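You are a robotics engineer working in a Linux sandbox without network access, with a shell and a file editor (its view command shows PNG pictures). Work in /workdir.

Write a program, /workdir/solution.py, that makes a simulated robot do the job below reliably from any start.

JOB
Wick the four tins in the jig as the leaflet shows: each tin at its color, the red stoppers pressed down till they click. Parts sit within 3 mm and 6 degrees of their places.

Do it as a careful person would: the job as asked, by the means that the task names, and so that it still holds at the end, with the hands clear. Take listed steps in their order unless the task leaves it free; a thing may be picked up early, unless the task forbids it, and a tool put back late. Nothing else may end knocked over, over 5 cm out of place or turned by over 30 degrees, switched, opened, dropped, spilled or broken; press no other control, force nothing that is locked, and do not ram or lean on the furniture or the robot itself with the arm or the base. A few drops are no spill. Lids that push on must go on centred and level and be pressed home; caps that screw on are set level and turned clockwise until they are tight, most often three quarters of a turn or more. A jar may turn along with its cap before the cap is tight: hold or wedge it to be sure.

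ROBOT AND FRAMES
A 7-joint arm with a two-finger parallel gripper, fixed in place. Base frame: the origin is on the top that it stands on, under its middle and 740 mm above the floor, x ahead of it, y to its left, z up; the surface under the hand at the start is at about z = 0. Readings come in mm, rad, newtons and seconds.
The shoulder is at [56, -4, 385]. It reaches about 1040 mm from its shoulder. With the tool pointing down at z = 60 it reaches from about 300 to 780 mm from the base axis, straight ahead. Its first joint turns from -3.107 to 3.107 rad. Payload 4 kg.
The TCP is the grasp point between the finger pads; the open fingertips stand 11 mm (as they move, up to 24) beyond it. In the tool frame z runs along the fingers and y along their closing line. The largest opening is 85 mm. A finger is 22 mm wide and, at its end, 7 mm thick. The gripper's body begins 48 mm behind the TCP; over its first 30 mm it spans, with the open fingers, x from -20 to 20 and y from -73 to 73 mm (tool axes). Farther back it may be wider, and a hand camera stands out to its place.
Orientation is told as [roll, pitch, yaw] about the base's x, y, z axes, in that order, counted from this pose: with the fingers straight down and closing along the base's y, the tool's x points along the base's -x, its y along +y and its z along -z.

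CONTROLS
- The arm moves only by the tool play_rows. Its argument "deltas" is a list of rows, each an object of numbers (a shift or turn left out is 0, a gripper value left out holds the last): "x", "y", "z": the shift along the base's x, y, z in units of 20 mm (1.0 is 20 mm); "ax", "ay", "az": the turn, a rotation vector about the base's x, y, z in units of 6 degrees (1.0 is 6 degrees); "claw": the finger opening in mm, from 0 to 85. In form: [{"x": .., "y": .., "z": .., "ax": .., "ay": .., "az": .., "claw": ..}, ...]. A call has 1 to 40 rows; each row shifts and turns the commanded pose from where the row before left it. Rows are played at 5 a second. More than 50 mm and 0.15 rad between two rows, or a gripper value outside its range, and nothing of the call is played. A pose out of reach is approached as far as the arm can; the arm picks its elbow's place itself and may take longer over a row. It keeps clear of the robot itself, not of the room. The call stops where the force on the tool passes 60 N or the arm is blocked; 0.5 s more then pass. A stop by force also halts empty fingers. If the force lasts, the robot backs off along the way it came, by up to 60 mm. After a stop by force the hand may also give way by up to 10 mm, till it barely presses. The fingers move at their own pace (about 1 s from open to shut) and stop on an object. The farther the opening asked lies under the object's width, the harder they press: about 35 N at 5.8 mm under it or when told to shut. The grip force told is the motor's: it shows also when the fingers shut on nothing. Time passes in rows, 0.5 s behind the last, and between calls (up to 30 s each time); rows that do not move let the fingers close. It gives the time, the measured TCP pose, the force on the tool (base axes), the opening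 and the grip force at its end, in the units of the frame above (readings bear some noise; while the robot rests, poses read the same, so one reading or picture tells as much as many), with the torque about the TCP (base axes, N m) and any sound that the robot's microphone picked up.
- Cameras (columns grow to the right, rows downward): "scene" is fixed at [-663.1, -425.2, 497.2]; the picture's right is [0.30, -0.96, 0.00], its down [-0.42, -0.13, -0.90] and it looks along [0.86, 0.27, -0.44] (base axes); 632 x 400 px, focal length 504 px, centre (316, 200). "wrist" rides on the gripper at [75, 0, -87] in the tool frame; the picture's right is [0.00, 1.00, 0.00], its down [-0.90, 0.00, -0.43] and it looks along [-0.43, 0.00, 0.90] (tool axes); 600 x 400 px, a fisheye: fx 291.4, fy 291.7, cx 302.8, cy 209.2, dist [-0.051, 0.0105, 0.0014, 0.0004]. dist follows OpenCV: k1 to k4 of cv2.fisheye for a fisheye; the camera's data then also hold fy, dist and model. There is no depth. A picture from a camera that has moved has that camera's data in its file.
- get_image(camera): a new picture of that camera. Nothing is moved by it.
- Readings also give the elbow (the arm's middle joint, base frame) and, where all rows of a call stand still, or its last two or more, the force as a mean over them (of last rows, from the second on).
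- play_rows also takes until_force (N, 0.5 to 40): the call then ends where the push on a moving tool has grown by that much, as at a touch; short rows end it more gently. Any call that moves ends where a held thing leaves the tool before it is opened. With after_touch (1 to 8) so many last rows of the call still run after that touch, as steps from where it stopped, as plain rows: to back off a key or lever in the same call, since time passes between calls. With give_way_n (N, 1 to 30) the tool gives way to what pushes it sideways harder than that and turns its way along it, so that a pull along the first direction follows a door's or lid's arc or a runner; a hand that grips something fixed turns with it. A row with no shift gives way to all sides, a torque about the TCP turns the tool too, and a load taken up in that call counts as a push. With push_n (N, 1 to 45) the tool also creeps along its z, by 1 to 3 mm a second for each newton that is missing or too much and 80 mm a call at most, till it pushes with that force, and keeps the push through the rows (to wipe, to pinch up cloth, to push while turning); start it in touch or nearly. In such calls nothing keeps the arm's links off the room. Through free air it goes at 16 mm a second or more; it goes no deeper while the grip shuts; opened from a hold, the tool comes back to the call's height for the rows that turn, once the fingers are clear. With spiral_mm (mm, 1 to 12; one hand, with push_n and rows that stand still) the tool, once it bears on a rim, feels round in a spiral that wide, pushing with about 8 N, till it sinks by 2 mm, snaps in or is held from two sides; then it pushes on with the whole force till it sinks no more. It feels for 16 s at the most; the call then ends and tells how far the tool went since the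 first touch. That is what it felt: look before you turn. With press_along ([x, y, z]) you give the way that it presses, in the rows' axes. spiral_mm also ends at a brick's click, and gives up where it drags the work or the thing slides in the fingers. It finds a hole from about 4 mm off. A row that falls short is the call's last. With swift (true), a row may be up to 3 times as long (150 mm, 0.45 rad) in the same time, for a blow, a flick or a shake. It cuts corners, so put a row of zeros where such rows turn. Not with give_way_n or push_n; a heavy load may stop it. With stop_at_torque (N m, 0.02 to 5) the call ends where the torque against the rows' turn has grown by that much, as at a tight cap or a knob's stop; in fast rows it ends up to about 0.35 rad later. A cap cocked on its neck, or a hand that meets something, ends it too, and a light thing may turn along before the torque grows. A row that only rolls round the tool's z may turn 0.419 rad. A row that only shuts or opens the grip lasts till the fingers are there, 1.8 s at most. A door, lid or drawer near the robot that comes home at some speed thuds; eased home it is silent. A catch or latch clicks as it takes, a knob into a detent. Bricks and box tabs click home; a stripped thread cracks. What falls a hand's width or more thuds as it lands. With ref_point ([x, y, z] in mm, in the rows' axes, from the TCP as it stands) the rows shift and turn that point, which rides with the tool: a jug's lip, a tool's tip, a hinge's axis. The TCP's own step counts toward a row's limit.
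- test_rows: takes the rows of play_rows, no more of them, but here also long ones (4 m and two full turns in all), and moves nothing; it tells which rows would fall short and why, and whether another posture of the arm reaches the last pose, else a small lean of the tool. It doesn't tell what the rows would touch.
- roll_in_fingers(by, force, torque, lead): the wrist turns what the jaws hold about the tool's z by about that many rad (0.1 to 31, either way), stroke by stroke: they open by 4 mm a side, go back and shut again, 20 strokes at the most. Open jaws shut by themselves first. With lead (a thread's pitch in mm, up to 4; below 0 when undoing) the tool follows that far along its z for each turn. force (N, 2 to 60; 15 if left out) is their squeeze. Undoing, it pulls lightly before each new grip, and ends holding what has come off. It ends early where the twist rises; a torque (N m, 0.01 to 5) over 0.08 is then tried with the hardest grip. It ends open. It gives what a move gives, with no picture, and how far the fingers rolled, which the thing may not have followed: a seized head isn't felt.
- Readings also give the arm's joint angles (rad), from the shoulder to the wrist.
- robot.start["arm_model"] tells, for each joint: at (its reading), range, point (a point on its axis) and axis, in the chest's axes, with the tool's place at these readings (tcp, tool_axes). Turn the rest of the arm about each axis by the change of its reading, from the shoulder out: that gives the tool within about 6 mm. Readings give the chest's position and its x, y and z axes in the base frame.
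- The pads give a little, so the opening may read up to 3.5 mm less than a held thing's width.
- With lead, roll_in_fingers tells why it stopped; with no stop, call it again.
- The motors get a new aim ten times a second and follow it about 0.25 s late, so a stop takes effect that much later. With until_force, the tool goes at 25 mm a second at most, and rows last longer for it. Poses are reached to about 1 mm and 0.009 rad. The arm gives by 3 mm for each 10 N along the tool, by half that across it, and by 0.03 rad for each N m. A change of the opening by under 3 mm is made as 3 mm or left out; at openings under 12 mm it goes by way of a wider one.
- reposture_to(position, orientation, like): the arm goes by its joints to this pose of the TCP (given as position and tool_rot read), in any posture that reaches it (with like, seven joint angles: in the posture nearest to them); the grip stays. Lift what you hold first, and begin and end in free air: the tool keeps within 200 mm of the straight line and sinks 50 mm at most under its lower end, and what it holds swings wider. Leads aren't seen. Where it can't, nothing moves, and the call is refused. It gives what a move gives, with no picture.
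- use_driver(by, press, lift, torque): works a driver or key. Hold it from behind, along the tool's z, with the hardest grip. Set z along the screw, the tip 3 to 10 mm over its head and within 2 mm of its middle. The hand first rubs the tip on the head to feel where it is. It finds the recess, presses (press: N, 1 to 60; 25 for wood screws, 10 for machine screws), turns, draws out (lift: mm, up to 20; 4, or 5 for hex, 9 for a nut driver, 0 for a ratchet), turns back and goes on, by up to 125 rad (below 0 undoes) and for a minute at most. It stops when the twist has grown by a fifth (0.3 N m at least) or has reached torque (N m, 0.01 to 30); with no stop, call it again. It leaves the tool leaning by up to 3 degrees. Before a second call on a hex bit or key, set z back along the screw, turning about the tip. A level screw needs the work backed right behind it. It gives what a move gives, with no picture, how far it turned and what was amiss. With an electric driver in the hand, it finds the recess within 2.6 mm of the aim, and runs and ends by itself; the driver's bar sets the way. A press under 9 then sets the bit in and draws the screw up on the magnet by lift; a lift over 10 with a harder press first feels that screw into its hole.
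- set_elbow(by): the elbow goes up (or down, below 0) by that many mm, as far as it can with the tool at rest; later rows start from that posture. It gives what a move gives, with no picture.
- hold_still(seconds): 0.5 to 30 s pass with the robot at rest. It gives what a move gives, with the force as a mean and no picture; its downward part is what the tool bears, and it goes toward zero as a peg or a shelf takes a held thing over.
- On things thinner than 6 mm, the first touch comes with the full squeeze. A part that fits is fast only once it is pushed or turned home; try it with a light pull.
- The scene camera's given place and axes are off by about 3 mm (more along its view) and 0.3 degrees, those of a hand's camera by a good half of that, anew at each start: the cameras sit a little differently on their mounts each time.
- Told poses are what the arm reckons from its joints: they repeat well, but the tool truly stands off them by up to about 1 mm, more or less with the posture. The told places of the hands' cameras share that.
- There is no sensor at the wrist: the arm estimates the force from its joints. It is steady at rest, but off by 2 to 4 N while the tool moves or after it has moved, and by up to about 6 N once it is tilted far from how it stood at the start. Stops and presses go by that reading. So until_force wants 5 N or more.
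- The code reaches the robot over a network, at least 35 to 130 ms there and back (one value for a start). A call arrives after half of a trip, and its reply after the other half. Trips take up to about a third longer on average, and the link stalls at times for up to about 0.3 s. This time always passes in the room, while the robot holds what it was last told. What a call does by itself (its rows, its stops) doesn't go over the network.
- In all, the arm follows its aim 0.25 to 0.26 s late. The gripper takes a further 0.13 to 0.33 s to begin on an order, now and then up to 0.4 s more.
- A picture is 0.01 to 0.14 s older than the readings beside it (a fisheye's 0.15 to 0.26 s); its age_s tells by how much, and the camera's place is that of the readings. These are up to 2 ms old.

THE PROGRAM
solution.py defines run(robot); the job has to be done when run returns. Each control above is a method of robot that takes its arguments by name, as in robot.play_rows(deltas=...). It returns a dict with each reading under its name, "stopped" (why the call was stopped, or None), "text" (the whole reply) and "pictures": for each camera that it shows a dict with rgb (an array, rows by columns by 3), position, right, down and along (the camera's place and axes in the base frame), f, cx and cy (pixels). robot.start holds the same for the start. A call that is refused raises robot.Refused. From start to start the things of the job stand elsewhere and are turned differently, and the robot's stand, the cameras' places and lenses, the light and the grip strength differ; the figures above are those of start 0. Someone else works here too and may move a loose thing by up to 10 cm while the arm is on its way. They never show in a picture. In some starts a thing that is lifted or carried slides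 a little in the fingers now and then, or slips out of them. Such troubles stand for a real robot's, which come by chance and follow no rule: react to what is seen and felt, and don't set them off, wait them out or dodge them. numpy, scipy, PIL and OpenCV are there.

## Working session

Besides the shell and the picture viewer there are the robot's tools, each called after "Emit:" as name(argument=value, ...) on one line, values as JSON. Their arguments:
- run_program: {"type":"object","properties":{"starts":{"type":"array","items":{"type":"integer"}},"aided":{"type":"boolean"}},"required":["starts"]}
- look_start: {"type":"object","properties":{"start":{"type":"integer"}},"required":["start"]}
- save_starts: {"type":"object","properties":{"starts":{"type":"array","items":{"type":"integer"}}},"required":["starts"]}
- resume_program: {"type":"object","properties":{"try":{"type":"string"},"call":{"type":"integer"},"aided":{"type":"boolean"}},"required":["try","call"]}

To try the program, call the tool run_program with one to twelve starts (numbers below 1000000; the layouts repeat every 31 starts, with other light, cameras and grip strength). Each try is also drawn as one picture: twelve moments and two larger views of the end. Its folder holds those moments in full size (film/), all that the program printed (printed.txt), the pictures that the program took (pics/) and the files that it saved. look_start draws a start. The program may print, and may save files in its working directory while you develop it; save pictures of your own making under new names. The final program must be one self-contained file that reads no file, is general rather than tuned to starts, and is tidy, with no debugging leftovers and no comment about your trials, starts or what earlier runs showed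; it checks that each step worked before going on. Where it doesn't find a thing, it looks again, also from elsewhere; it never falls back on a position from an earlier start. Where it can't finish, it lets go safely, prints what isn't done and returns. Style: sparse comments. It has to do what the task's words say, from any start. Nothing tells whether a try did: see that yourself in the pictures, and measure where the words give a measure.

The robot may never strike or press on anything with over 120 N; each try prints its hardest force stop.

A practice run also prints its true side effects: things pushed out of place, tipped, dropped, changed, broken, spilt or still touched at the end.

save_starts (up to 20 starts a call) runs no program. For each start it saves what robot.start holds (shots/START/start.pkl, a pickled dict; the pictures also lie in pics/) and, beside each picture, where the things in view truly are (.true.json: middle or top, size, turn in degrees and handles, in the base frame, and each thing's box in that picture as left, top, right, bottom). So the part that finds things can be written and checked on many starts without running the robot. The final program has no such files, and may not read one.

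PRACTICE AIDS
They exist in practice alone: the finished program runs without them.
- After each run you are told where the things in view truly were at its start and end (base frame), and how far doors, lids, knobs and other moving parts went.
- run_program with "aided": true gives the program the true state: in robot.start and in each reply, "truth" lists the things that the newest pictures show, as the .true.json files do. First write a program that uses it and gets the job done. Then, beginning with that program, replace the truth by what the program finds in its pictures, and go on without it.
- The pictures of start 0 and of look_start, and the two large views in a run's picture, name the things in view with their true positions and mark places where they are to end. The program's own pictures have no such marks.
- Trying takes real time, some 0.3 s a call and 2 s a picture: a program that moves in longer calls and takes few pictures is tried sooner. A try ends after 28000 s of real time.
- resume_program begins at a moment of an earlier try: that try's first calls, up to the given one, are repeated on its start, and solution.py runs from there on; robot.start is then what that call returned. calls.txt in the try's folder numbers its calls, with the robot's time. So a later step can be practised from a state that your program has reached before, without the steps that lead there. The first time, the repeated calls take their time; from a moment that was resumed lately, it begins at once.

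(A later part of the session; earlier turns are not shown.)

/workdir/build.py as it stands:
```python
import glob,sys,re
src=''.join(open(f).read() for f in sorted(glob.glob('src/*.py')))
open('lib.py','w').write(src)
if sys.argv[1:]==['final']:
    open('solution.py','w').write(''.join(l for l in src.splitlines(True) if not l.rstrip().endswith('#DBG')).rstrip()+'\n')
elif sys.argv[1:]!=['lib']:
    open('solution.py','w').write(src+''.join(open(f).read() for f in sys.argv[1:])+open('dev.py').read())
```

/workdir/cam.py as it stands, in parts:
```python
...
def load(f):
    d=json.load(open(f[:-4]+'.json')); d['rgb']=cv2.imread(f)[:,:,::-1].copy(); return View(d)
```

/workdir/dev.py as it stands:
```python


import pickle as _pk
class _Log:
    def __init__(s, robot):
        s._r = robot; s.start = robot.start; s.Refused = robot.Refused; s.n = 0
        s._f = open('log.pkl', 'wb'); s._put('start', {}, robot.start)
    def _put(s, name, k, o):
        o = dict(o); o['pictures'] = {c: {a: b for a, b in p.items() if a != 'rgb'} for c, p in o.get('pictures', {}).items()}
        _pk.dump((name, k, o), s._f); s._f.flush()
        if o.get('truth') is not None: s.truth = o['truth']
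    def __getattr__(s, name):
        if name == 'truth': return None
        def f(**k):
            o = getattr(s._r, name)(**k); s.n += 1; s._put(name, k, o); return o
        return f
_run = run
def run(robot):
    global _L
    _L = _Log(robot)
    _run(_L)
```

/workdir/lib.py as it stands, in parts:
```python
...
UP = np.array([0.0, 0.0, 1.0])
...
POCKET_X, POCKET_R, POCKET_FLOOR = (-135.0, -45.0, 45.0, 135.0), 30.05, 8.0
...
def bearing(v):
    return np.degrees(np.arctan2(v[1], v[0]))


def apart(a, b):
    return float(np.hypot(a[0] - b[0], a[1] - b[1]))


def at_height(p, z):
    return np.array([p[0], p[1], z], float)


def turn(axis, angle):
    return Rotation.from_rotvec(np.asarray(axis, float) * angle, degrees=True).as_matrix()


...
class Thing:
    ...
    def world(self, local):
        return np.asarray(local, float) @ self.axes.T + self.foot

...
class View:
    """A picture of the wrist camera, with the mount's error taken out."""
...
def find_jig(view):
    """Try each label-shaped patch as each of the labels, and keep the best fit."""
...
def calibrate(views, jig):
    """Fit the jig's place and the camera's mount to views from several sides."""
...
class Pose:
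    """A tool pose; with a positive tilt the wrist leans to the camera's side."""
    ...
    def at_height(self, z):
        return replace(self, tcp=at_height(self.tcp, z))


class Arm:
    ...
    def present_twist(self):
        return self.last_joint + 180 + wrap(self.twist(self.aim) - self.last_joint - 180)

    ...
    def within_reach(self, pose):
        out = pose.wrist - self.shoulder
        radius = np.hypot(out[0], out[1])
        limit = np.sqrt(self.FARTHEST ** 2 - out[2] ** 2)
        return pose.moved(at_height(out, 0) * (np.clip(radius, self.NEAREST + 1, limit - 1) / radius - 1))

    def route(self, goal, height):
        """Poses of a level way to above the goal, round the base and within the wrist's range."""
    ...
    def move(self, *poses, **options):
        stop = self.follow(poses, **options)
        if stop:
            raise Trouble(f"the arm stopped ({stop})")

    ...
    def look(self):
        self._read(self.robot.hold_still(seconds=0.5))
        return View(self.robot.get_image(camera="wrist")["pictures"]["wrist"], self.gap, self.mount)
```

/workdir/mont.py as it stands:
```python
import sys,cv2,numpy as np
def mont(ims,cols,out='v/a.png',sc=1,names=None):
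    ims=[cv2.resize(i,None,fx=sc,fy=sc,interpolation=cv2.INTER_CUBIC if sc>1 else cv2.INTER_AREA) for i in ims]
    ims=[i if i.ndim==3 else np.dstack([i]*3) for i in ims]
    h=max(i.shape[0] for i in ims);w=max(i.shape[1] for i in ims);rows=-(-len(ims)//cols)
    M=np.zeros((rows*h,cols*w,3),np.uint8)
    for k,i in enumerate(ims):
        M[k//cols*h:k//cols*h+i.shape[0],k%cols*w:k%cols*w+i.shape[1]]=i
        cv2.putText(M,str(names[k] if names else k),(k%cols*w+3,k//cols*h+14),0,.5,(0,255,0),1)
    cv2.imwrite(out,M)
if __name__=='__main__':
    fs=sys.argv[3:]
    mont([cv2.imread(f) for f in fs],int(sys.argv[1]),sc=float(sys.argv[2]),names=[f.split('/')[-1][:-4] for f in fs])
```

View /workdir/v/a.png

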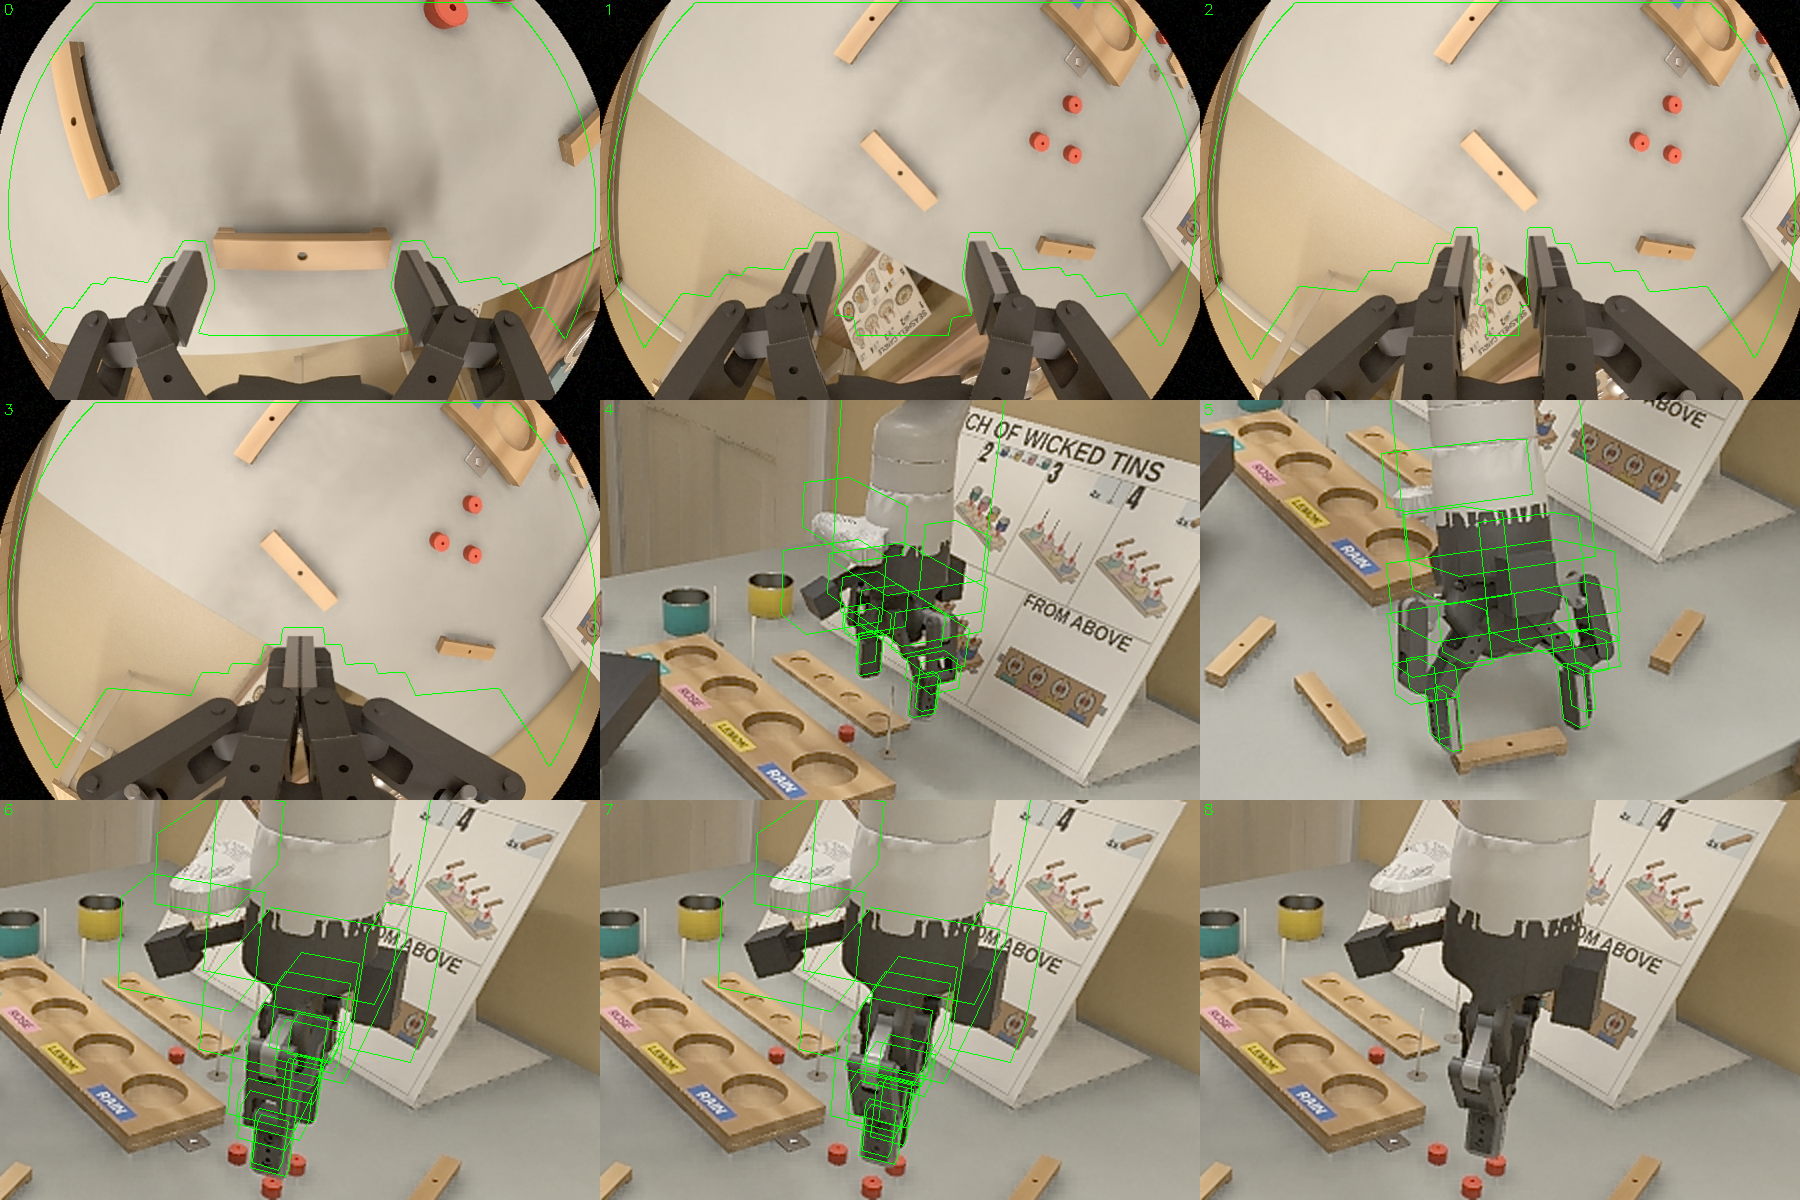

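```bash
cd /workdir
cat > t_survey.py <<'E'
def run(robot):
    arm=Arm(robot)
    def go(goal):
        h=max(goal.tcp[2],arm.aim.tcp[2]); arm.move(*arm.route(goal,h),goal)
    def station(p,z,twist,tilt=0):
        yaw=bearing(p-arm.shoulder)+twist
        return arm.within_reach(Pose(at_height(p,z),yaw,tilt))
    jig=find_jig(View(robot.start['pictures']['wrist'],arm.gap,arm.mount))
    arm.move(arm.aim.at_height(max(330,arm.tcp[2])))
    side=1 if arm.present_twist()<180 else -1
    for az in (35,0,-40,70,-80):
        if jig: break
        go(station(arm.shoulder+turn(UP,az)@[320,0,0],330,25*side,-8)); jig=find_jig(arm.look()); print('sweep',az,jig is not None)
    V=[]
    for x,z,tw in ((0,240,25),(50,170,115),(0,200,205),(-50,170,300)):
        go(station(jig.world([x,-30,0]),z,tw*side)); V.append(arm.look())
    jig,arm.mount,e=calibrate(V,jig); print('jig',jig.foot.round(1),round(jig.yaw,2),arm.mount.round(2),round(e,2),[round(apart(jig.world([x,0,0]),(60,0))) for x in POCKET_X])
    for x,y,z,tw in ((-300,-60,230,335),(-150,120,230,335),(200,-70,200,335),(370,50,240,335),(200,60,220,200),(-200,-60,200,180),(-350,100,200,180)):
        go(station(jig.world([x,y,0]),z,tw*side)); V.append(arm.look()); print(round(arm.present_twist()),round(arm.last_joint),end='; ')
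E
python3 build.py t_survey.py
```

```text
(no output)
```

Emit:
run_program(starts=[1,3,5,6,9,11,13,17,22,28], aided=true)

```text
start 1: the program ran to its end; ended at 51 s after 37 calls; force stops 0; side effects: none; picture: runs/007_start1/film.png
truly, at the start (base frame, mm): teal tin middle [398.0, 446.0, 21.0], turned 160.0 degrees; waxed wick middle [379.0, 359.0, 37.0], turned 36.0 degrees; wick bar middle [138.0, -124.0, 6.0], turned -115.0 degrees; pink tin middle [123.0, 512.0, 21.0], turned -5.0 degrees; waxed wick middle [355.0, 225.0, 37.0], turned -169.0 degrees; wick bar middle [336.0, -121.0, 6.0], turned 101.0 degrees; yellow tin middle [265.0, 545.0, 21.0], turned -128.0 degrees; waxed wick middle [454.0, 138.0, 37.0], turned -10.0 degrees; wick bar middle [457.0, -176.0, 6.0], turned 55.0 degrees; blue tin middle [194.0, 374.0, 21.0], turned 94.0 degrees; waxed wick middle [398.0, 150.0, 41.0], turned -90.0 degrees; wick bar middle [146.0, 37.0, 6.0], turned -95.0 degrees; red wick stopper middle [371.0, 59.0, 7.0], turned 162.0 degrees; red wick stopper middle [324.0, 6.0, 7.0], turned -156.0 degrees; red wick stopper middle [369.0, -49.0, 7.0], turned -31.0 degrees; red wick stopper middle [413.0, -41.0, 7.0], turned -122.0 degrees
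truly, at the end (base frame, mm): teal tin middle [398.0, 446.0, 21.0], turned 160.0 degrees; waxed wick middle [379.0, 359.0, 37.0], turned 36.0 degrees; wick bar middle [138.0, -124.0, 6.0], turned -115.0 degrees; pink tin middle [123.0, 512.0, 21.0], turned -5.0 degrees; waxed wick middle [355.0, 225.0, 37.0], turned -169.0 degrees; wick bar middle [336.0, -121.0, 6.0], turned 101.0 degrees; yellow tin middle [265.0, 545.0, 21.0], turned -128.0 degrees; waxed wick middle [454.0, 138.0, 37.0], turned -10.0 degrees; wick bar middle [457.0, -176.0, 6.0], turned 55.0 degrees; blue tin middle [194.0, 374.0, 21.0], turned 94.0 degrees; waxed wick middle [398.0, 150.0, 41.0], turned -90.0 degrees; wick bar middle [146.0, 37.0, 6.0], turned -95.0 degrees; red wick stopper middle [371.0, 59.0, 7.0], turned 162.0 degrees; red wick stopper middle [324.0, 6.0, 7.0], turned -156.0 degrees; red wick stopper middle [369.0, -49.0, 7.0], turned -31.0 degrees; red wick stopper middle [413.0, -41.0, 7.0], turned -122.0 degrees
truly, parts that move: light switch rocker turns from -7 (shut) to 7 (open) degrees: 7 at the start, 7 to 7 on the way, 7 at the end
sweep 35 True
jig [282.8 210.1   0. ] 89.99 [ 1.22  2.12  2.    2.72  4.24 -0.2 ] 0.24 [235, 277, 339, 411]
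25 -95; 25 -92; 25 -109; 25 -124; 160 11; 180 43; 180 51;

start 3: the program ran to its end; ended at 51 s after 37 calls; force stops 0; side effects: none; picture: runs/007_start3/film.png
truly, at the start (base frame, mm): teal tin middle [657.0, 156.0, 21.0], turned 122.0 degrees; waxed wick middle [598.0, 109.0, 37.0], turned -129.0 degrees; wick bar middle [226.0, 32.0, 6.0], turned -106.0 degrees; pink tin middle [722.0, 346.0, 21.0], turned -135.0 degrees; waxed wick middle [572.0, 2.0, 37.0], turned 121.0 degrees; wick bar middle [272.0, -253.0, 6.0], turned 91.0 degrees; yellow tin middle [650.0, 294.0, 21.0], turned -46.0 degrees; waxed wick middle [456.0, 47.0, 37.0], turned -108.0 degrees; wick bar middle [197.0, -219.0, 6.0], turned -117.0 degrees; blue tin middle [402.0, 336.0, 21.0], turned 151.0 degrees; waxed wick middle [405.0, -119.0, 37.0], turned 125.0 degrees; wick bar middle [176.0, -63.0, 6.0], turned -138.0 degrees; red wick stopper middle [395.0, -44.0, 7.0], turned -153.0 degrees; red wick stopper middle [312.0, -109.0, 7.0], turned -114.0 degrees; red wick stopper middle [321.0, -184.0, 7.0], turned 146.0 degrees; red wick stopper middle [389.0, -195.0, 7.0], turned -128.0 degrees
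truly, at the end (base frame, mm): teal tin middle [657.0, 156.0, 21.0], turned 122.0 degrees; waxed wick middle [598.0, 109.0, 37.0], turned -129.0 degrees; wick bar middle [226.0, 32.0, 6.0], turned -106.0 degrees; pink tin middle [722.0, 346.0, 21.0], turned -135.0 degrees; waxed wick middle [572.0, 2.0, 37.0], turned 121.0 degrees; wick bar middle [272.0, -253.0, 6.0], turned 91.0 degrees; yellow tin middle [650.0, 294.0, 21.0], turned -46.0 degrees; waxed wick middle [456.0, 47.0, 37.0], turned -108.0 degrees; wick bar middle [197.0, -219.0, 6.0], turned -117.0 degrees; blue tin middle [402.0, 336.0, 21.0], turned 151.0 degrees; waxed wick middle [405.0, -119.0, 37.0], turned 125.0 degrees; wick bar middle [176.0, -63.0, 6.0], turned -138.0 degrees; red wick stopper middle [395.0, -44.0, 7.0], turned -153.0 degrees; red wick stopper middle [312.0, -109.0, 7.0], turned -114.0 degrees; red wick stopper middle [321.0, -184.0, 7.0], turned 146.0 degrees; red wick stopper middle [389.0, -195.0, 7.0], turned -128.0 degrees
sweep 35 True
jig [418.7  89.6   0. ] 44.78 [ 1.57  0.28 -0.88  1.31 -0.75  2.56] 0.24 [263, 332, 409, 491]
25 -115; 25 -126; 25 -128; 25 -145; 160 -9; 180 22; 180 31;

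start 5: the program ran to its end; ended at 52 s after 34 calls; force stops 0; side effects: none; picture: runs/007_start5/film.png
truly, at the start (base frame, mm): teal tin middle [310.0, 464.0, 21.0], turned 27.0 degrees; waxed wick middle [348.0, 300.0, 41.0], turned -90.0 degrees; wick bar middle [243.0, -68.0, 6.0], turned -143.0 degrees; pink tin middle [150.0, 594.0, 21.0], turned 13.0 degrees; waxed wick middle [398.0, 296.0, 37.0], turned -114.0 degrees; wick bar middle [298.0, 108.0, 6.0], turned 89.0 degrees; yellow tin middle [434.0, 548.0, 21.0], turned 33.0 degrees; waxed wick middle [297.0, 182.0, 37.0], turned 96.0 degrees; wick bar middle [265.0, -183.0, 6.0], turned 98.0 degrees; blue tin middle [81.0, 387.0, 21.0], turned -49.0 degrees; waxed wick middle [348.0, 150.0, 41.0], turned -90.0 degrees; wick bar middle [323.0, -86.0, 6.0], turned 89.0 degrees; red wick stopper middle [310.0, 40.0, 7.0], turned -133.0 degrees; red wick stopper middle [402.0, 85.0, 7.0], turned -46.0 degrees; red wick stopper middle [410.0, 150.0, 7.0], turned -132.0 degrees; red wick stopper middle [404.0, -54.0, 7.0], turned 180.0 degrees
truly, at the end (base frame, mm): teal tin middle [310.0, 464.0, 21.0], turned 27.0 degrees; waxed wick middle [348.0, 300.0, 41.0], turned -90.0 degrees; wick bar middle [243.0, -68.0, 6.0], turned -143.0 degrees; pink tin middle [150.0, 594.0, 21.0], turned 13.0 degrees; waxed wick middle [398.0, 296.0, 37.0], turned -114.0 degrees; wick bar middle [298.0, 108.0, 6.0], turned 89.0 degrees; yellow tin middle [434.0, 548.0, 21.0], turned 33.0 degrees; waxed wick middle [297.0, 182.0, 37.0], turned 96.0 degrees; wick bar middle [265.0, -183.0, 6.0], turned 98.0 degrees; blue tin middle [81.0, 387.0, 21.0], turned -49.0 degrees; waxed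 wick middle [348.0, 150.0, 41.0], turned -90.0 degrees; wick bar middle [323.0, -86.0, 6.0], turned 89.0 degrees; red wick stopper middle [310.0, 40.0, 7.0], turned -133.0 degrees; red wick stopper middle [402.0, 85.0, 7.0], turned -46.0 degrees; red wick stopper middle [410.0, 150.0, 7.0], turned -132.0 degrees; red wick stopper middle [404.0, -54.0, 7.0], turned 180.0 degrees
jig [232.4 209.5   0. ] 89.61 [ 0.14  1.47  0.84  0.05 -1.99  3.82] 0.25 [187, 238, 308, 386]
25 -134; 25 -148; 25 -145; 25 -150; 160 -36; 180 -2; 180 13;

start 6: the program ran to its end; ended at 51 s after 37 calls; force stops 0; side effects: none; picture: runs/007_start6/film.png
truly, at the start (base frame, mm): teal tin middle [659.0, 83.0, 21.0], turned -93.0 degrees; waxed wick middle [599.0, -12.0, 37.0], turned 138.0 degrees; wick bar middle [162.0, -18.0, 6.0], turned -47.0 degrees; pink tin middle [498.0, 317.0, 21.0], turned -16.0 degrees; waxed wick middle [595.0, -60.0, 37.0], turned -139.0 degrees; wick bar middle [242.0, -352.0, 6.0], turned 133.0 degrees; yellow tin middle [690.0, 289.0, 21.0], turned 166.0 degrees; waxed wick middle [498.0, 8.0, 37.0], turned 136.0 degrees; wick bar middle [348.0, -360.0, 6.0], turned -175.0 degrees; blue tin middle [472.0, 201.0, 21.0], turned -149.0 degrees; waxed wick middle [459.0, -167.0, 37.0], turned 164.0 degrees; wick bar middle [245.0, -225.0, 6.0], turned -52.0 degrees; red wick stopper middle [375.0, -145.0, 7.0], turned -121.0 degrees; red wick stopper middle [355.0, -196.0, 7.0], turned -170.0 degrees; red wick stopper middle [325.0, -160.0, 7.0], turned 83.0 degrees; red wick stopper middle [263.0, -184.0, 7.0], turned -134.0 degrees
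truly, at the end (base frame, mm): teal tin middle [659.0, 83.0, 21.0], turned -93.0 degrees; waxed wick middle [599.0, -12.0, 37.0], turned 138.0 degrees; wick bar middle [162.0, -18.0, 6.0], turned -47.0 degrees; pink tin middle [498.0, 317.0, 21.0], turned -16.0 degrees; waxed wick middle [595.0, -60.0, 37.0], turned -139.0 degrees; wick bar middle [242.0, -352.0, 6.0], turned 133.0 degrees; yellow tin middle [690.0, 289.0, 21.0], turned 166.0 degrees; waxed wick middle [498.0, 8.0, 37.0], turned 136.0 degrees; wick bar middle [348.0, -360.0, 6.0], turned -175.0 degrees; blue tin middle [472.0, 201.0, 21.0], turned -149.0 degrees; waxed wick middle [459.0, -167.0, 37.0], turned 164.0 degrees; wick bar middle [245.0, -225.0, 6.0], turned -52.0 degrees; red wick stopper middle [375.0, -145.0, 7.0], turned -121.0 degrees; red wick stopper middle [355.0, -196.0, 7.0], turned -170.0 degrees; red wick stopper middle [325.0, -160.0, 7.0], turned 83.0 degrees; red wick stopper middle [263.0, -184.0, 7.0], turned -134.0 degrees
sweep 35 True
jig [419.7  18.7   0. ] 44.92 [-0.07  1.1   1.42 -1.76  1.76  0.88] 0.25 [275, 328, 395, 469]
25 -130; 25 -144; 25 -143; 25 -148; 160 -29; 180 -2; 180 8;

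start 9: the program ran to its end; ended at 49 s after 34 calls; force stops 0; side effects: none; picture: runs/007_start9/film.png
truly, at the start (base frame, mm): teal tin middle [402.0, 535.0, 21.0], turned -56.0 degrees; waxed wick middle [317.0, 431.0, 25.0], turned 21.0 degrees; wick bar middle [159.0, 229.0, 6.0], turned -69.0 degrees; pink tin middle [290.0, 708.0, 21.0], turned 173.0 degrees; waxed wick middle [457.0, 418.0, 37.0], turned -70.0 degrees; wick bar middle [369.0, 109.0, 6.0], turned -69.0 degrees; yellow tin middle [444.0, 632.0, 21.0], turned -98.0 degrees; waxed wick middle [375.0, 337.0, 41.0], turned -94.0 degrees; wick bar middle [395.0, -11.0, 6.0], turned 107.0 degrees; blue tin middle [192.0, 599.0, 21.0], turned 80.0 degrees; waxed wick middle [441.0, 321.0, 37.0], turned 40.0 degrees; wick bar middle [263.0, 91.0, 6.0], turned 166.0 degrees; red wick stopper middle [333.0, 224.0, 7.0], turned -109.0 degrees; red wick stopper middle [416.0, 208.0, 7.0], turned 88.0 degrees; red wick stopper middle [437.0, 253.0, 7.0], turned 111.0 degrees; red wick stopper middle [436.0, 96.0, 7.0], turned -88.0 degrees
truly, at the end (base frame, mm): teal tin middle [402.0, 535.0, 21.0], turned -56.0 degrees; waxed wick middle [317.0, 431.0, 25.0], turned 21.0 degrees; wick bar middle [159.0, 229.0, 6.0], turned -69.0 degrees; pink tin middle [290.0, 708.0, 21.0], turned 173.0 degrees; waxed wick middle [457.0, 418.0, 37.0], turned -70.0 degrees; wick bar middle [369.0, 109.0, 6.0], turned -69.0 degrees; yellow tin middle [444.0, 632.0, 21.0], turned -98.0 degrees; waxed wick middle [375.0, 337.0, 41.0], turned -94.0 degrees; wick bar middle [395.0, -11.0, 6.0], turned 107.0 degrees; blue tin middle [192.0, 599.0, 21.0], turned 80.0 degrees;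 waxed wick middle [441.0, 321.0, 37.0], turned 40.0 degrees; wick bar middle [263.0, 91.0, 6.0], turned 166.0 degrees; red wick stopper middle [333.0, 224.0, 7.0], turned -109.0 degrees; red wick stopper middle [416.0, 208.0, 7.0], turned 88.0 degrees; red wick stopper middle [437.0, 253.0, 7.0], turned 111.0 degrees; red wick stopper middle [436.0, 96.0, 7.0], turned -88.0 degrees
jig [282.6 360.    0. ] 89.8 [ 0.48  0.62 -0.85  1.57 -0.68  4.55] 0.25 [316, 386, 462, 543]
25 -97; 25 -145; 25 -147; 25 -152; 160 -28; 180 -5; 180 0;

start 11: the program crashed; ended at 2 s after 2 calls; force stops 0; side effects: none; picture: runs/007_start11/film.png
truly, at the start (base frame, mm): teal tin middle [330.0, 424.0, 21.0], turned -86.0 degrees; waxed wick middle [409.0, 466.0, 37.0], turned -78.0 degrees; wick bar middle [471.0, -70.0, 6.0], turned 137.0 degrees; pink tin middle [171.0, 637.0, 21.0], turned 159.0 degrees; waxed wick middle [407.0, 267.0, 37.0], turned 111.0 degrees; wick bar middle [306.0, 18.0, 6.0], turned -146.0 degrees; yellow tin middle [370.0, 533.0, 21.0], turned -161.0 degrees; waxed wick middle [286.0, 260.0, 37.0], turned 41.0 degrees; wick bar middle [278.0, -127.0, 6.0], turned -157.0 degrees; blue tin middle [79.0, 494.0, 21.0], turned -128.0 degrees; waxed wick middle [316.0, 208.0, 37.0], turned -80.0 degrees; wick bar middle [150.0, -15.0, 6.0], turned 106.0 degrees; red wick stopper middle [341.0, 91.0, 7.0], turned -59.0 degrees; red wick stopper middle [215.0, 15.0, 7.0], turned -164.0 degrees; red wick stopper middle [401.0, 112.0, 7.0], turned -90.0 degrees; red wick stopper middle [393.0, 48.0, 7.0], turned 174.0 degrees
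truly, at the end (base frame, mm): teal tin middle [330.0, 424.0, 21.0], turned -86.0 degrees; waxed wick middle [409.0, 466.0, 37.0], turned -78.0 degrees; wick bar middle [471.0, -70.0, 6.0], turned 137.0 degrees; pink tin middle [171.0, 637.0, 21.0], turned 159.0 degrees; waxed wick middle [407.0, 267.0, 37.0], turned 111.0 degrees; wick bar middle [306.0, 18.0, 6.0], turned -146.0 degrees; yellow tin middle [370.0, 533.0, 21.0], turned -161.0 degrees; waxed wick middle [286.0, 260.0, 37.0], turned 41.0 degrees; wick bar middle [278.0, -127.0, 6.0], turned -157.0 degrees; blue tin middle [79.0, 494.0, 21.0], turned -128.0 degrees; waxed wick middle [316.0, 208.0, 37.0], turned -80.0 degrees; wick bar middle [150.0, -15.0, 6.0], turned 106.0 degrees; red wick stopper middle [341.0, 91.0, 7.0], turned -59.0 degrees; red wick stopper middle [215.0, 15.0, 7.0], turned -164.0 degrees; red wick stopper middle [401.0, 112.0, 7.0], turned -90.0 degrees; red wick stopper middle [393.0, 48.0, 7.0], turned 174.0 degrees
Traceback (most recent call last):
  File "solution.py", line 483, in run
    _run(_L)
    ~~~~^^^^
  File "solution.py", line 456, in run
    go(station(arm.shoulder+turn(UP,az)@[320,0,0],330,25*side,-8)); jig=find_jig(arm.look()); print('sweep',az,jig is not None)
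    ~~^^^^^^^^^^^^^^^^^^^^^^^^^^^^^^^^^^^^^^^^^^^^^^^^^^^^^^^^^^^^
  File "solution.py", line 447, in go
    h=max(goal.tcp[2],arm.aim.tcp[2]); arm.move(*arm.route(goal,h),goal)
                                       ~~~~~~~~^^^^^^^^^^^^^^^^^^^^^^^^^
  File "solution.py", line 434, in move
    raise Trouble(f"the arm stopped ({stop})")
<run_path>.Trouble: the arm stopped (stopped in row 2: the arm was blocked (arm near the robot's body); the commanded pose is now the measured one)

start 13: the program ran to its end; ended at 50 s after 37 calls; force stops 0; side effects: none; picture: runs/007_start13/film.png
truly, at the start (base frame, mm): teal tin middle [358.0, 471.0, 21.0], turned 36.0 degrees; waxed wick middle [344.0, 386.0, 37.0], turned -122.0 degrees; wick bar middle [389.0, -18.0, 6.0], turned 89.0 degrees; pink tin middle [285.0, 590.0, 21.0], turned 176.0 degrees; waxed wick middle [461.0, 303.0, 37.0], turned 140.0 degrees; wick bar middle [322.0, -9.0, 6.0], turned 96.0 degrees; yellow tin middle [518.0, 532.0, 21.0], turned -67.0 degrees; waxed wick middle [454.0, 194.0, 37.0], turned -75.0 degrees; wick bar middle [216.0, -31.0, 6.0], turned -138.0 degrees; blue tin middle [83.0, 479.0, 21.0], turned -29.0 degrees; waxed wick middle [398.0, 200.0, 41.0], turned -90.0 degrees; wick bar middle [385.0, -123.0, 6.0], turned -145.0 degrees; red wick stopper middle [342.0, 197.0, 7.0], turned 7.0 degrees; red wick stopper middle [233.0, 30.0, 7.0], turned -171.0 degrees; red wick stopper middle [384.0, 66.0, 7.0], turned 137.0 degrees; red wick stopper middle [455.0, 71.0, 7.0], turned 34.0 degrees
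truly, at the end (base frame, mm): teal tin middle [358.0, 471.0, 21.0], turned 36.0 degrees; waxed wick middle [344.0, 386.0, 37.0], turned -122.0 degrees; wick bar middle [389.0, -18.0, 6.0], turned 89.0 degrees; pink tin middle [285.0, 590.0, 21.0], turned 176.0 degrees; waxed wick middle [461.0, 303.0, 37.0], turned 140.0 degrees; wick bar middle [322.0, -9.0, 6.0], turned 96.0 degrees; yellow tin middle [518.0, 532.0, 21.0], turned -67.0 degrees; waxed wick middle [454.0, 194.0, 37.0], turned -75.0 degrees; wick bar middle [216.0, -31.0, 6.0], turned -138.0 degrees; blue tin middle [83.0, 479.0, 21.0], turned -29.0 degrees; waxed wick middle [398.0, 200.0, 41.0], turned -90.0 degrees; wick bar middle [385.0, -123.0, 6.0], turned -145.0 degrees; red wick stopper middle [342.0, 197.0, 7.0], turned 7.0 degrees; red wick stopper middle [233.0, 30.0, 7.0], turned -171.0 degrees; red wick stopper middle [384.0, 66.0, 7.0], turned 137.0 degrees; red wick stopper middle [455.0, 71.0, 7.0], turned 34.0 degrees
sweep 35 True
jig [282.6 259.6   0. ] 89.8 [-0.53  3.06 -2.54  0.27 -0.38  2.9 ] 0.23 [255, 309, 377, 453]
25 -129; 25 -144; 25 -141; 25 -148; 160 -29; 180 0; 180 9;

start 17: the program ran to its end; ended at 62 s after 46 calls; force stops 0; side effects: none; picture: runs/007_start17/film.png
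truly, at the start (base frame, mm): teal tin middle [398.0, 552.0, 21.0], turned -146.0 degrees; waxed wick middle [359.0, 424.0, 37.0], turned -61.0 degrees; wick bar middle [425.0, 196.0, 6.0], turned -11.0 degrees; pink tin middle [287.0, 701.0, 21.0], turned -89.0 degrees; waxed wick middle [398.0, 400.0, 41.0], turned -90.0 degrees; wick bar middle [163.0, -9.0, 6.0], turned 51.0 degrees; yellow tin middle [415.0, 698.0, 21.0], turned 16.0 degrees; waxed wick middle [461.0, 302.0, 37.0], turned 41.0 degrees; wick bar middle [409.0, 80.0, 6.0], turned 107.0 degrees; blue tin middle [196.0, 556.0, 21.0], turned -20.0 degrees; waxed wick middle [340.0, 269.0, 37.0], turned 64.0 degrees; wick bar middle [341.0, -9.0, 6.0], turned -6.0 degrees; red wick stopper middle [384.0, 238.0, 7.0], turned 137.0 degrees; red wick stopper middle [260.0, 88.0, 7.0], turned 99.0 degrees; red wick stopper middle [341.0, 204.0, 7.0], turned 116.0 degrees; red wick stopper middle [533.0, 111.0, 7.0], turned -79.0 degrees
truly, at the end (base frame, mm): teal tin middle [398.0, 552.0, 21.0], turned -146.0 degrees; waxed wick middle [359.0, 424.0, 37.0], turned -61.0 degrees; wick bar middle [425.0, 196.0, 6.0], turned -11.0 degrees; pink tin middle [287.0, 701.0, 21.0], turned -89.0 degrees; waxed wick middle [398.0, 400.0, 41.0], turned -90.0 degrees; wick bar middle [163.0, -9.0, 6.0], turned 51.0 degrees; yellow tin middle [415.0, 698.0, 21.0], turned 16.0 degrees; waxed wick middle [461.0, 302.0, 37.0], turned 41.0 degrees; wick bar middle [409.0, 80.0, 6.0], turned 107.0 degrees; blue tin middle [196.0, 556.0, 21.0], turned -20.0 degrees; waxed wick middle [340.0, 269.0, 37.0], turned 64.0 degrees; wick bar middle [341.0, -9.0, 6.0], turned -6.0 degrees; red wick stopper middle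 [384.0, 238.0, 7.0], turned 137.0 degrees; red wick stopper middle [260.0, 88.0, 7.0], turned 99.0 degrees; red wick stopper middle [341.0, 204.0, 7.0], turned 116.0 degrees; red wick stopper middle [533.0, 111.0, 7.0], turned -79.0 degrees
sweep 35 False
sweep 0 False
sweep -40 False
sweep 70 True
jig [282.9 359.7   0. ] 89.88 [ 2.56  0.92 -2.41  3.63  2.5   5.1 ] 0.24 [316, 386, 462, 543]
25 -131; 25 -143; 25 -147; 25 -151; 160 -27; 180 -5; 180 1;

start 22: the program ran to its end; ended at 63 s after 46 calls; force stops 0; side effects: none; picture: runs/007_start22/film.png
truly, at the start (base frame, mm): teal tin middle [365.0, 407.0, 21.0], turned 162.0 degrees; waxed wick middle [398.0, 300.0, 41.0], turned -90.0 degrees; wick bar middle [336.0, 226.0, 6.0], turned 91.0 degrees; pink tin middle [261.0, 566.0, 21.0], turned -73.0 degrees; waxed wick middle [398.0, 250.0, 41.0], turned -90.0 degrees; wick bar middle [503.0, -82.0, 6.0], turned -62.0 degrees; yellow tin middle [450.0, 538.0, 21.0], turned -63.0 degrees; waxed wick middle [454.0, 215.0, 37.0], turned 127.0 degrees; wick bar middle [137.0, -155.0, 6.0], turned -129.0 degrees; blue tin middle [236.0, 463.0, 21.0], turned -87.0 degrees; waxed wick middle [446.0, 147.0, 37.0], turned 61.0 degrees; wick bar middle [366.0, -182.0, 6.0], turned 172.0 degrees; red wick stopper middle [375.0, 76.0, 7.0], turned 118.0 degrees; red wick stopper middle [390.0, 8.0, 7.0], turned -156.0 degrees; red wick stopper middle [438.0, 63.0, 7.0], turned -67.0 degrees; red wick stopper middle [379.0, -34.0, 7.0], turned -146.0 degrees
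truly, at the end (base frame, mm): teal tin middle [365.0, 407.0, 21.0], turned 162.0 degrees; waxed wick middle [398.0, 300.0, 41.0], turned -90.0 degrees; wick bar middle [336.0, 226.0, 6.0], turned 91.0 degrees; pink tin middle [261.0, 566.0, 21.0], turned -73.0 degrees; waxed wick middle [398.0, 250.0, 41.0], turned -90.0 degrees; wick bar middle [503.0, -82.0, 6.0], turned -62.0 degrees; yellow tin middle [450.0, 538.0, 21.0], turned -63.0 degrees; waxed wick middle [454.0, 215.0, 37.0], turned 127.0 degrees; wick bar middle [137.0, -155.0, 6.0], turned -129.0 degrees; blue tin middle [236.0, 463.0, 21.0], turned -87.0 degrees; waxed wick middle [446.0, 147.0, 37.0], turned 61.0 degrees; wick bar middle [366.0, -182.0, 6.0], turned 172.0 degrees; red wick stopper middle [375.0, 76.0, 7.0], turned 118.0 degrees; red wick stopper middle [390.0, 8.0, 7.0], turned -156.0 degrees; red wick stopper middle [438.0, 63.0, 7.0], turned -67.0 degrees; red wick stopper middle [379.0, -34.0, 7.0], turned -146.0 degrees
sweep 35 False
sweep 0 False
sweep -40 False
sweep 70 True
jig [283. 210.   0.] 90.19 [ 1.31  1.25 -0.96 -1.75  3.97 -3.65] 0.25 [236, 277, 339, 411]
25 -99; 25 -98; 25 -112; 25 -126; 160 5; 180 37; 180 47;

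start 28: the program ran to its end; ended at 60 s after 43 calls; force stops 0; side effects: none; picture: runs/007_start28/film.png
truly, at the start (base frame, mm): teal tin middle [467.0, -59.0, 21.0], turned -154.0 degrees; waxed wick middle [484.0, -155.0, 37.0], turned -99.0 degrees; wick bar middle [60.0, -185.0, 6.0], turned -129.0 degrees; pink tin middle [425.0, 225.0, 21.0], turned 9.0 degrees; waxed wick middle [363.0, -147.0, 37.0], turned -106.0 degrees; wick bar middle [80.0, -412.0, 6.0], turned -98.0 degrees; yellow tin middle [618.0, -16.0, 21.0], turned -154.0 degrees; waxed wick middle [363.0, -265.0, 37.0], turned -145.0 degrees; wick bar middle [-44.0, -180.0, 6.0], turned 110.0 degrees; blue tin middle [485.0, 86.0, 21.0], turned -153.0 degrees; waxed wick middle [317.0, -246.0, 41.0], turned -135.0 degrees; wick bar middle [-43.0, -266.0, 6.0], turned -59.0 degrees; red wick stopper middle [287.0, -195.0, 7.0], turned 157.0 degrees; red wick stopper middle [118.0, -315.0, 7.0], turned -151.0 degrees; red wick stopper middle [249.0, -292.0, 7.0], turned -38.0 degrees; red wick stopper middle [286.0, -437.0, 7.0], turned 10.0 degrees
truly, at the end (base frame, mm): teal tin middle [467.0, -59.0, 21.0], turned -154.0 degrees; waxed wick middle [484.0, -155.0, 37.0], turned -99.0 degrees; wick bar middle [60.0, -185.0, 6.0], turned -129.0 degrees; waxed wick middle [363.0, -147.0, 37.0], turned -106.0 degrees; wick bar middle [80.0, -412.0, 6.0], turned -98.0 degrees; yellow tin middle [618.0, -16.0, 21.0], turned -154.0 degrees; waxed wick middle [363.0, -265.0, 37.0], turned -145.0 degrees; wick bar middle [-44.0, -180.0, 6.0], turned 110.0 degrees; blue tin middle [485.0, 86.0, 21.0], turned -153.0 degrees; waxed wick middle [317.0, -246.0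, 41.0], turned -135.0 degrees; wick bar middle [-43.0, -266.0, 6.0], turned -59.0 degrees; red wick stopper middle [287.0, -195.0, 7.0], turned 157.0 degrees; red wick stopper middle [118.0, -315.0, 7.0], turned -151.0 degrees; red wick stopper middle [249.0, -292.0, 7.0], turned -38.0 degrees; red wick stopper middle [286.0, -437.0, 7.0], turned 10.0 degrees; lower mold half middle [22.0, -666.0, 17.0], turned -135.0 degrees
sweep 35 False
sweep 0 False
sweep -40 True
jig [ 277.3 -122.7    0. ] 45.26 [ 1.17  1.36 -2.3   1.62 -0.95 -6.83] 0.24 [250, 242, 265, 313]
335 119; 335 118; 335 109; 335 115; 200 0; 180 1; 180 9;
```

```bash
cd /workdir; for D in $(ls -d runs/* | tail -10); do echo $D $(cat $D/printed.txt | cut -c1-300); done
```

```text
runs/007_start1 sweep 35 True jig [282.8 210.1 0. ] 89.99 [ 1.22 2.12 2. 2.72 4.24 -0.2 ] 0.24 [235, 277, 339, 411] 25 -95; 25 -92; 25 -109; 25 -124; 160 11; 180 43; 180 51;
runs/007_start13 sweep 35 True jig [282.6 259.6 0. ] 89.8 [-0.53 3.06 -2.54 0.27 -0.38 2.9 ] 0.23 [255, 309, 377, 453] 25 -129; 25 -144; 25 -141; 25 -148; 160 -29; 180 0; 180 9;
runs/007_start17 sweep 35 False sweep 0 False sweep -40 False sweep 70 True jig [282.9 359.7 0. ] 89.88 [ 2.56 0.92 -2.41 3.63 2.5 5.1 ] 0.24 [316, 386, 462, 543] 25 -131; 25 -143; 25 -147; 25 -151; 160 -27; 180 -5; 180 1;
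runs/007_start22 sweep 35 False sweep 0 False sweep -40 False sweep 70 True jig [283. 210. 0.] 90.19 [ 1.31 1.25 -0.96 -1.75 3.97 -3.65] 0.25 [236, 277, 339, 411] 25 -99; 25 -98; 25 -112; 25 -126; 160 5; 180 37; 180 47;
runs/007_start28 sweep 35 False sweep 0 False sweep -40 True jig [ 277.3 -122.7 0. ] 45.26 [ 1.17 1.36 -2.3 1.62 -0.95 -6.83] 0.24 [250, 242, 265, 313] 335 119; 335 118; 335 109; 335 115; 200 0; 180 1; 180 9;
runs/007_start3 sweep 35 True jig [418.7 89.6 0. ] 44.78 [ 1.57 0.28 -0.88 1.31 -0.75 2.56] 0.24 [263, 332, 409, 491] 25 -115; 25 -126; 25 -128; 25 -145; 160 -9; 180 22; 180 31;
runs/007_start5 jig [232.4 209.5 0. ] 89.61 [ 0.14 1.47 0.84 0.05 -1.99 3.82] 0.25 [187, 238, 308, 386] 25 -134; 25 -148; 25 -145; 25 -150; 160 -36; 180 -2; 180 13;
runs/007_start6 sweep 35 True jig [419.7 18.7 0. ] 44.92 [-0.07 1.1 1.42 -1.76 1.76 0.88] 0.25 [275, 328, 395, 469] 25 -130; 25 -144; 25 -143; 25 -148; 160 -29; 180 -2; 180 8;
runs/007_start9 jig [282.6 360. 0. ] 89.8 [ 0.48 0.62 -0.85 1.57 -0.68 4.55] 0.25 [316, 386, 462, 543] 25 -97; 25 -145; 25 -147; 25 -152; 160 -28; 180 -5; 180 0;
```

```bash
cd /workdir
cat > logs.py <<'E'
import pickle,glob,cv2,numpy as np,os
def entries(D):
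    f=open(D+'/log.pkl','rb');out=[]
    while True:
        try: out.append(pickle.load(f))
        except EOFError: break
    fs=iter(sorted(glob.glob(D+'/pics/*_wrist.png'),key=lambda s:int(os.path.basename(s).split('_')[0])))
    for n,k,o in out:
        if 'wrist' in o.get('pictures',{}): o['file']=next(fs)
    return out
def pic(o):
    return dict(o['pictures']['wrist'],rgb=cv2.imread(o['file'])[:,:,::-1].copy())
def views(D,mount=np.zeros(6)):
    from lib import View
    V=[]
    for i,(n,k,o) in enumerate(entries(D)):
        if 'finger_gap' in o: last=o
        if 'file' in o:
            v=View(pic(o),last['finger_gap'],mount); v.truth=o.get('truth'); v.last=last; v.call=i; V.append(v)
    return V
def bgr(v,g=1): return np.ascontiguousarray((255*(v.rgb[:,:,::-1]/255)**g).astype(np.uint8))
E
python3 - <<'E'
from logs import *; from lib import *
for s in (11,1,5):
    print(s)
    for n,k,o in entries(f'runs/007_start{s}')[:22]:
        if n in('start','play_rows'): print(np.round(o['position']),round(np.degrees(o['tool_rot'][2])),np.degrees(o['joint angles']).round(),np.round(o['elbow']))
import pickle
C={}
for s in (1,3,5,6,9,13,17,22,28):
    V=views(f'runs/007_start{s}'); j=next(x for x in map(find_jig,V) if x)
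    j,m,e=calibrate(V[-11:],j); print(s,j.foot.round(1),round(j.yaw,2),m.round(1),round(e,2)); C[s]=(j,m)
pickle.dump(C,open('cal007.pkl','wb'))
from mont import mont
mont([bgr(v) for s in(17,22) for v in views(f'runs/007_start{s}')[1:5]]+[bgr(v) for v in views('runs/007_start9')[1:]],4,sc=.8)
E
```

```text
11
[ 62. 455. 340.] 0 [86. 23. -5. 89.  2. 67. 88.] [ 77. 166. 771.]
[ 62. 455. 340.] 0 [85. 24. -7. 89.  3. 67. 87.] [ 81. 166. 771.]
[ 62. 455. 340.] 0 [85. 24. -7. 89.  3. 67. 87.] [ 81. 166. 771.]
1
[112. 432. 290.] 0 [77. 24. -9. 98.  4. 57. 93.] [105. 167. 769.]
[112. 432. 330.] 0 [ 76.  22. -10.  94.   4.  64.  93.] [103. 149. 776.]
[322. 183. 330.] 10 [ 34.  12.   2. 108.  -4.  67. 160.] [138.  45. 796.]
[312. 207. 240.] 14 [ 37.  17.  -2. 123.   1.  41. 155.] [160.  70. 788.]
[312. 256. 170.] -69 [ 56.  29.  14. 122. -14.  31.  79.] [181. 169. 751.]
[312. 207. 200.] -166 [ 72.  26.  43. 127. -30.  37.   8.] [125. 177. 761.]
[312. 157. 170.] 92 [ 78.  39.  67. 134. -56.  45. -58.] [123. 263. 707.]
[344. -89. 230.] 7 [ 41.  42.  90. 130. -49.  62. -95.] [284. 177. 694.]
[279. 129. 230.] 55 [ 94.  39.  96. 137. -47.  58. -92.] [ 53. 271. 707.]
5
[323. 348. 320.] 0 [ 47.  22.  -7.  95.   3.  63. 124.] [171. 114. 774.]
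[322. 348. 330.] 0 [ 47.  22.  -8.  94.   3.  64. 124.] [169. 110. 776.]
[260. 209. 240.] 21 [ 36.  13. -11. 128.   4.  39. 150.] [141.  53. 794.]
[261. 259. 170.] -63 [ 56.  27.   6. 127.  -6.  27.  72.] [169. 154. 761.]
[260. 209. 200.] -159 [ 74.  21.  35. 133. -22.  32.  -0.] [108. 144. 777.]
[260. 160. 170.] 98 [ 81.  30.  57. 141. -51.  32. -63.] [103. 211. 747.]
[294. -93. 230.] 4 [  20.   13.   49.  137.  -16.   36. -134.] [153.  25. 794.]
[224. 193. 230.] 75 [  67.   10.   20.  136.   -6.   34. -148.] [ 96.  68. 799.]
[304. 410. 200.] 84 [  68.   36.   14.   98.  -11.   47. -145.] [159. 230. 723.]
1 [282.7 210.1   0. ] 90.06 [ 1.1  1.8  1.9  1.3  4.9 -0.8] 0.25
3 [418.6  89.5   0. ] 44.94 [ 1.6 -0.4 -1.  -1.  -0.8 -0.5] 0.25
5 [232.4 209.4   0. ] 89.96 [-0.9  1.2  0.9 -0.9  1.9 -1.3] 0.25
6 [419.7  18.7   0. ] 44.98 [-0.4  0.7  1.3 -3.4  3.1  0.5] 0.25
9 [282.7 359.9   0. ] 89.99 [ 0.2  0.4 -0.6  1.3  0.4  1.5] 0.25
13 [282.6 259.7   0. ] 89.96 [-0.8  2.3 -2.3 -1.8  0.8  0.4] 0.24
17 [283.  359.8   0. ] 90.0 [ 2.3  0.8 -2.3  3.5  3.7  3.3] 0.24
22 [283.  210.2   0. ] 90.02 [ 1.6  1.1 -0.7 -2.   3.1 -0.6] 0.25
28 [ 277.6 -122.6    0. ] 44.94 [ 1.3  0.7 -2.3 -0.1 -2.9 -1.5] 0.24
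```

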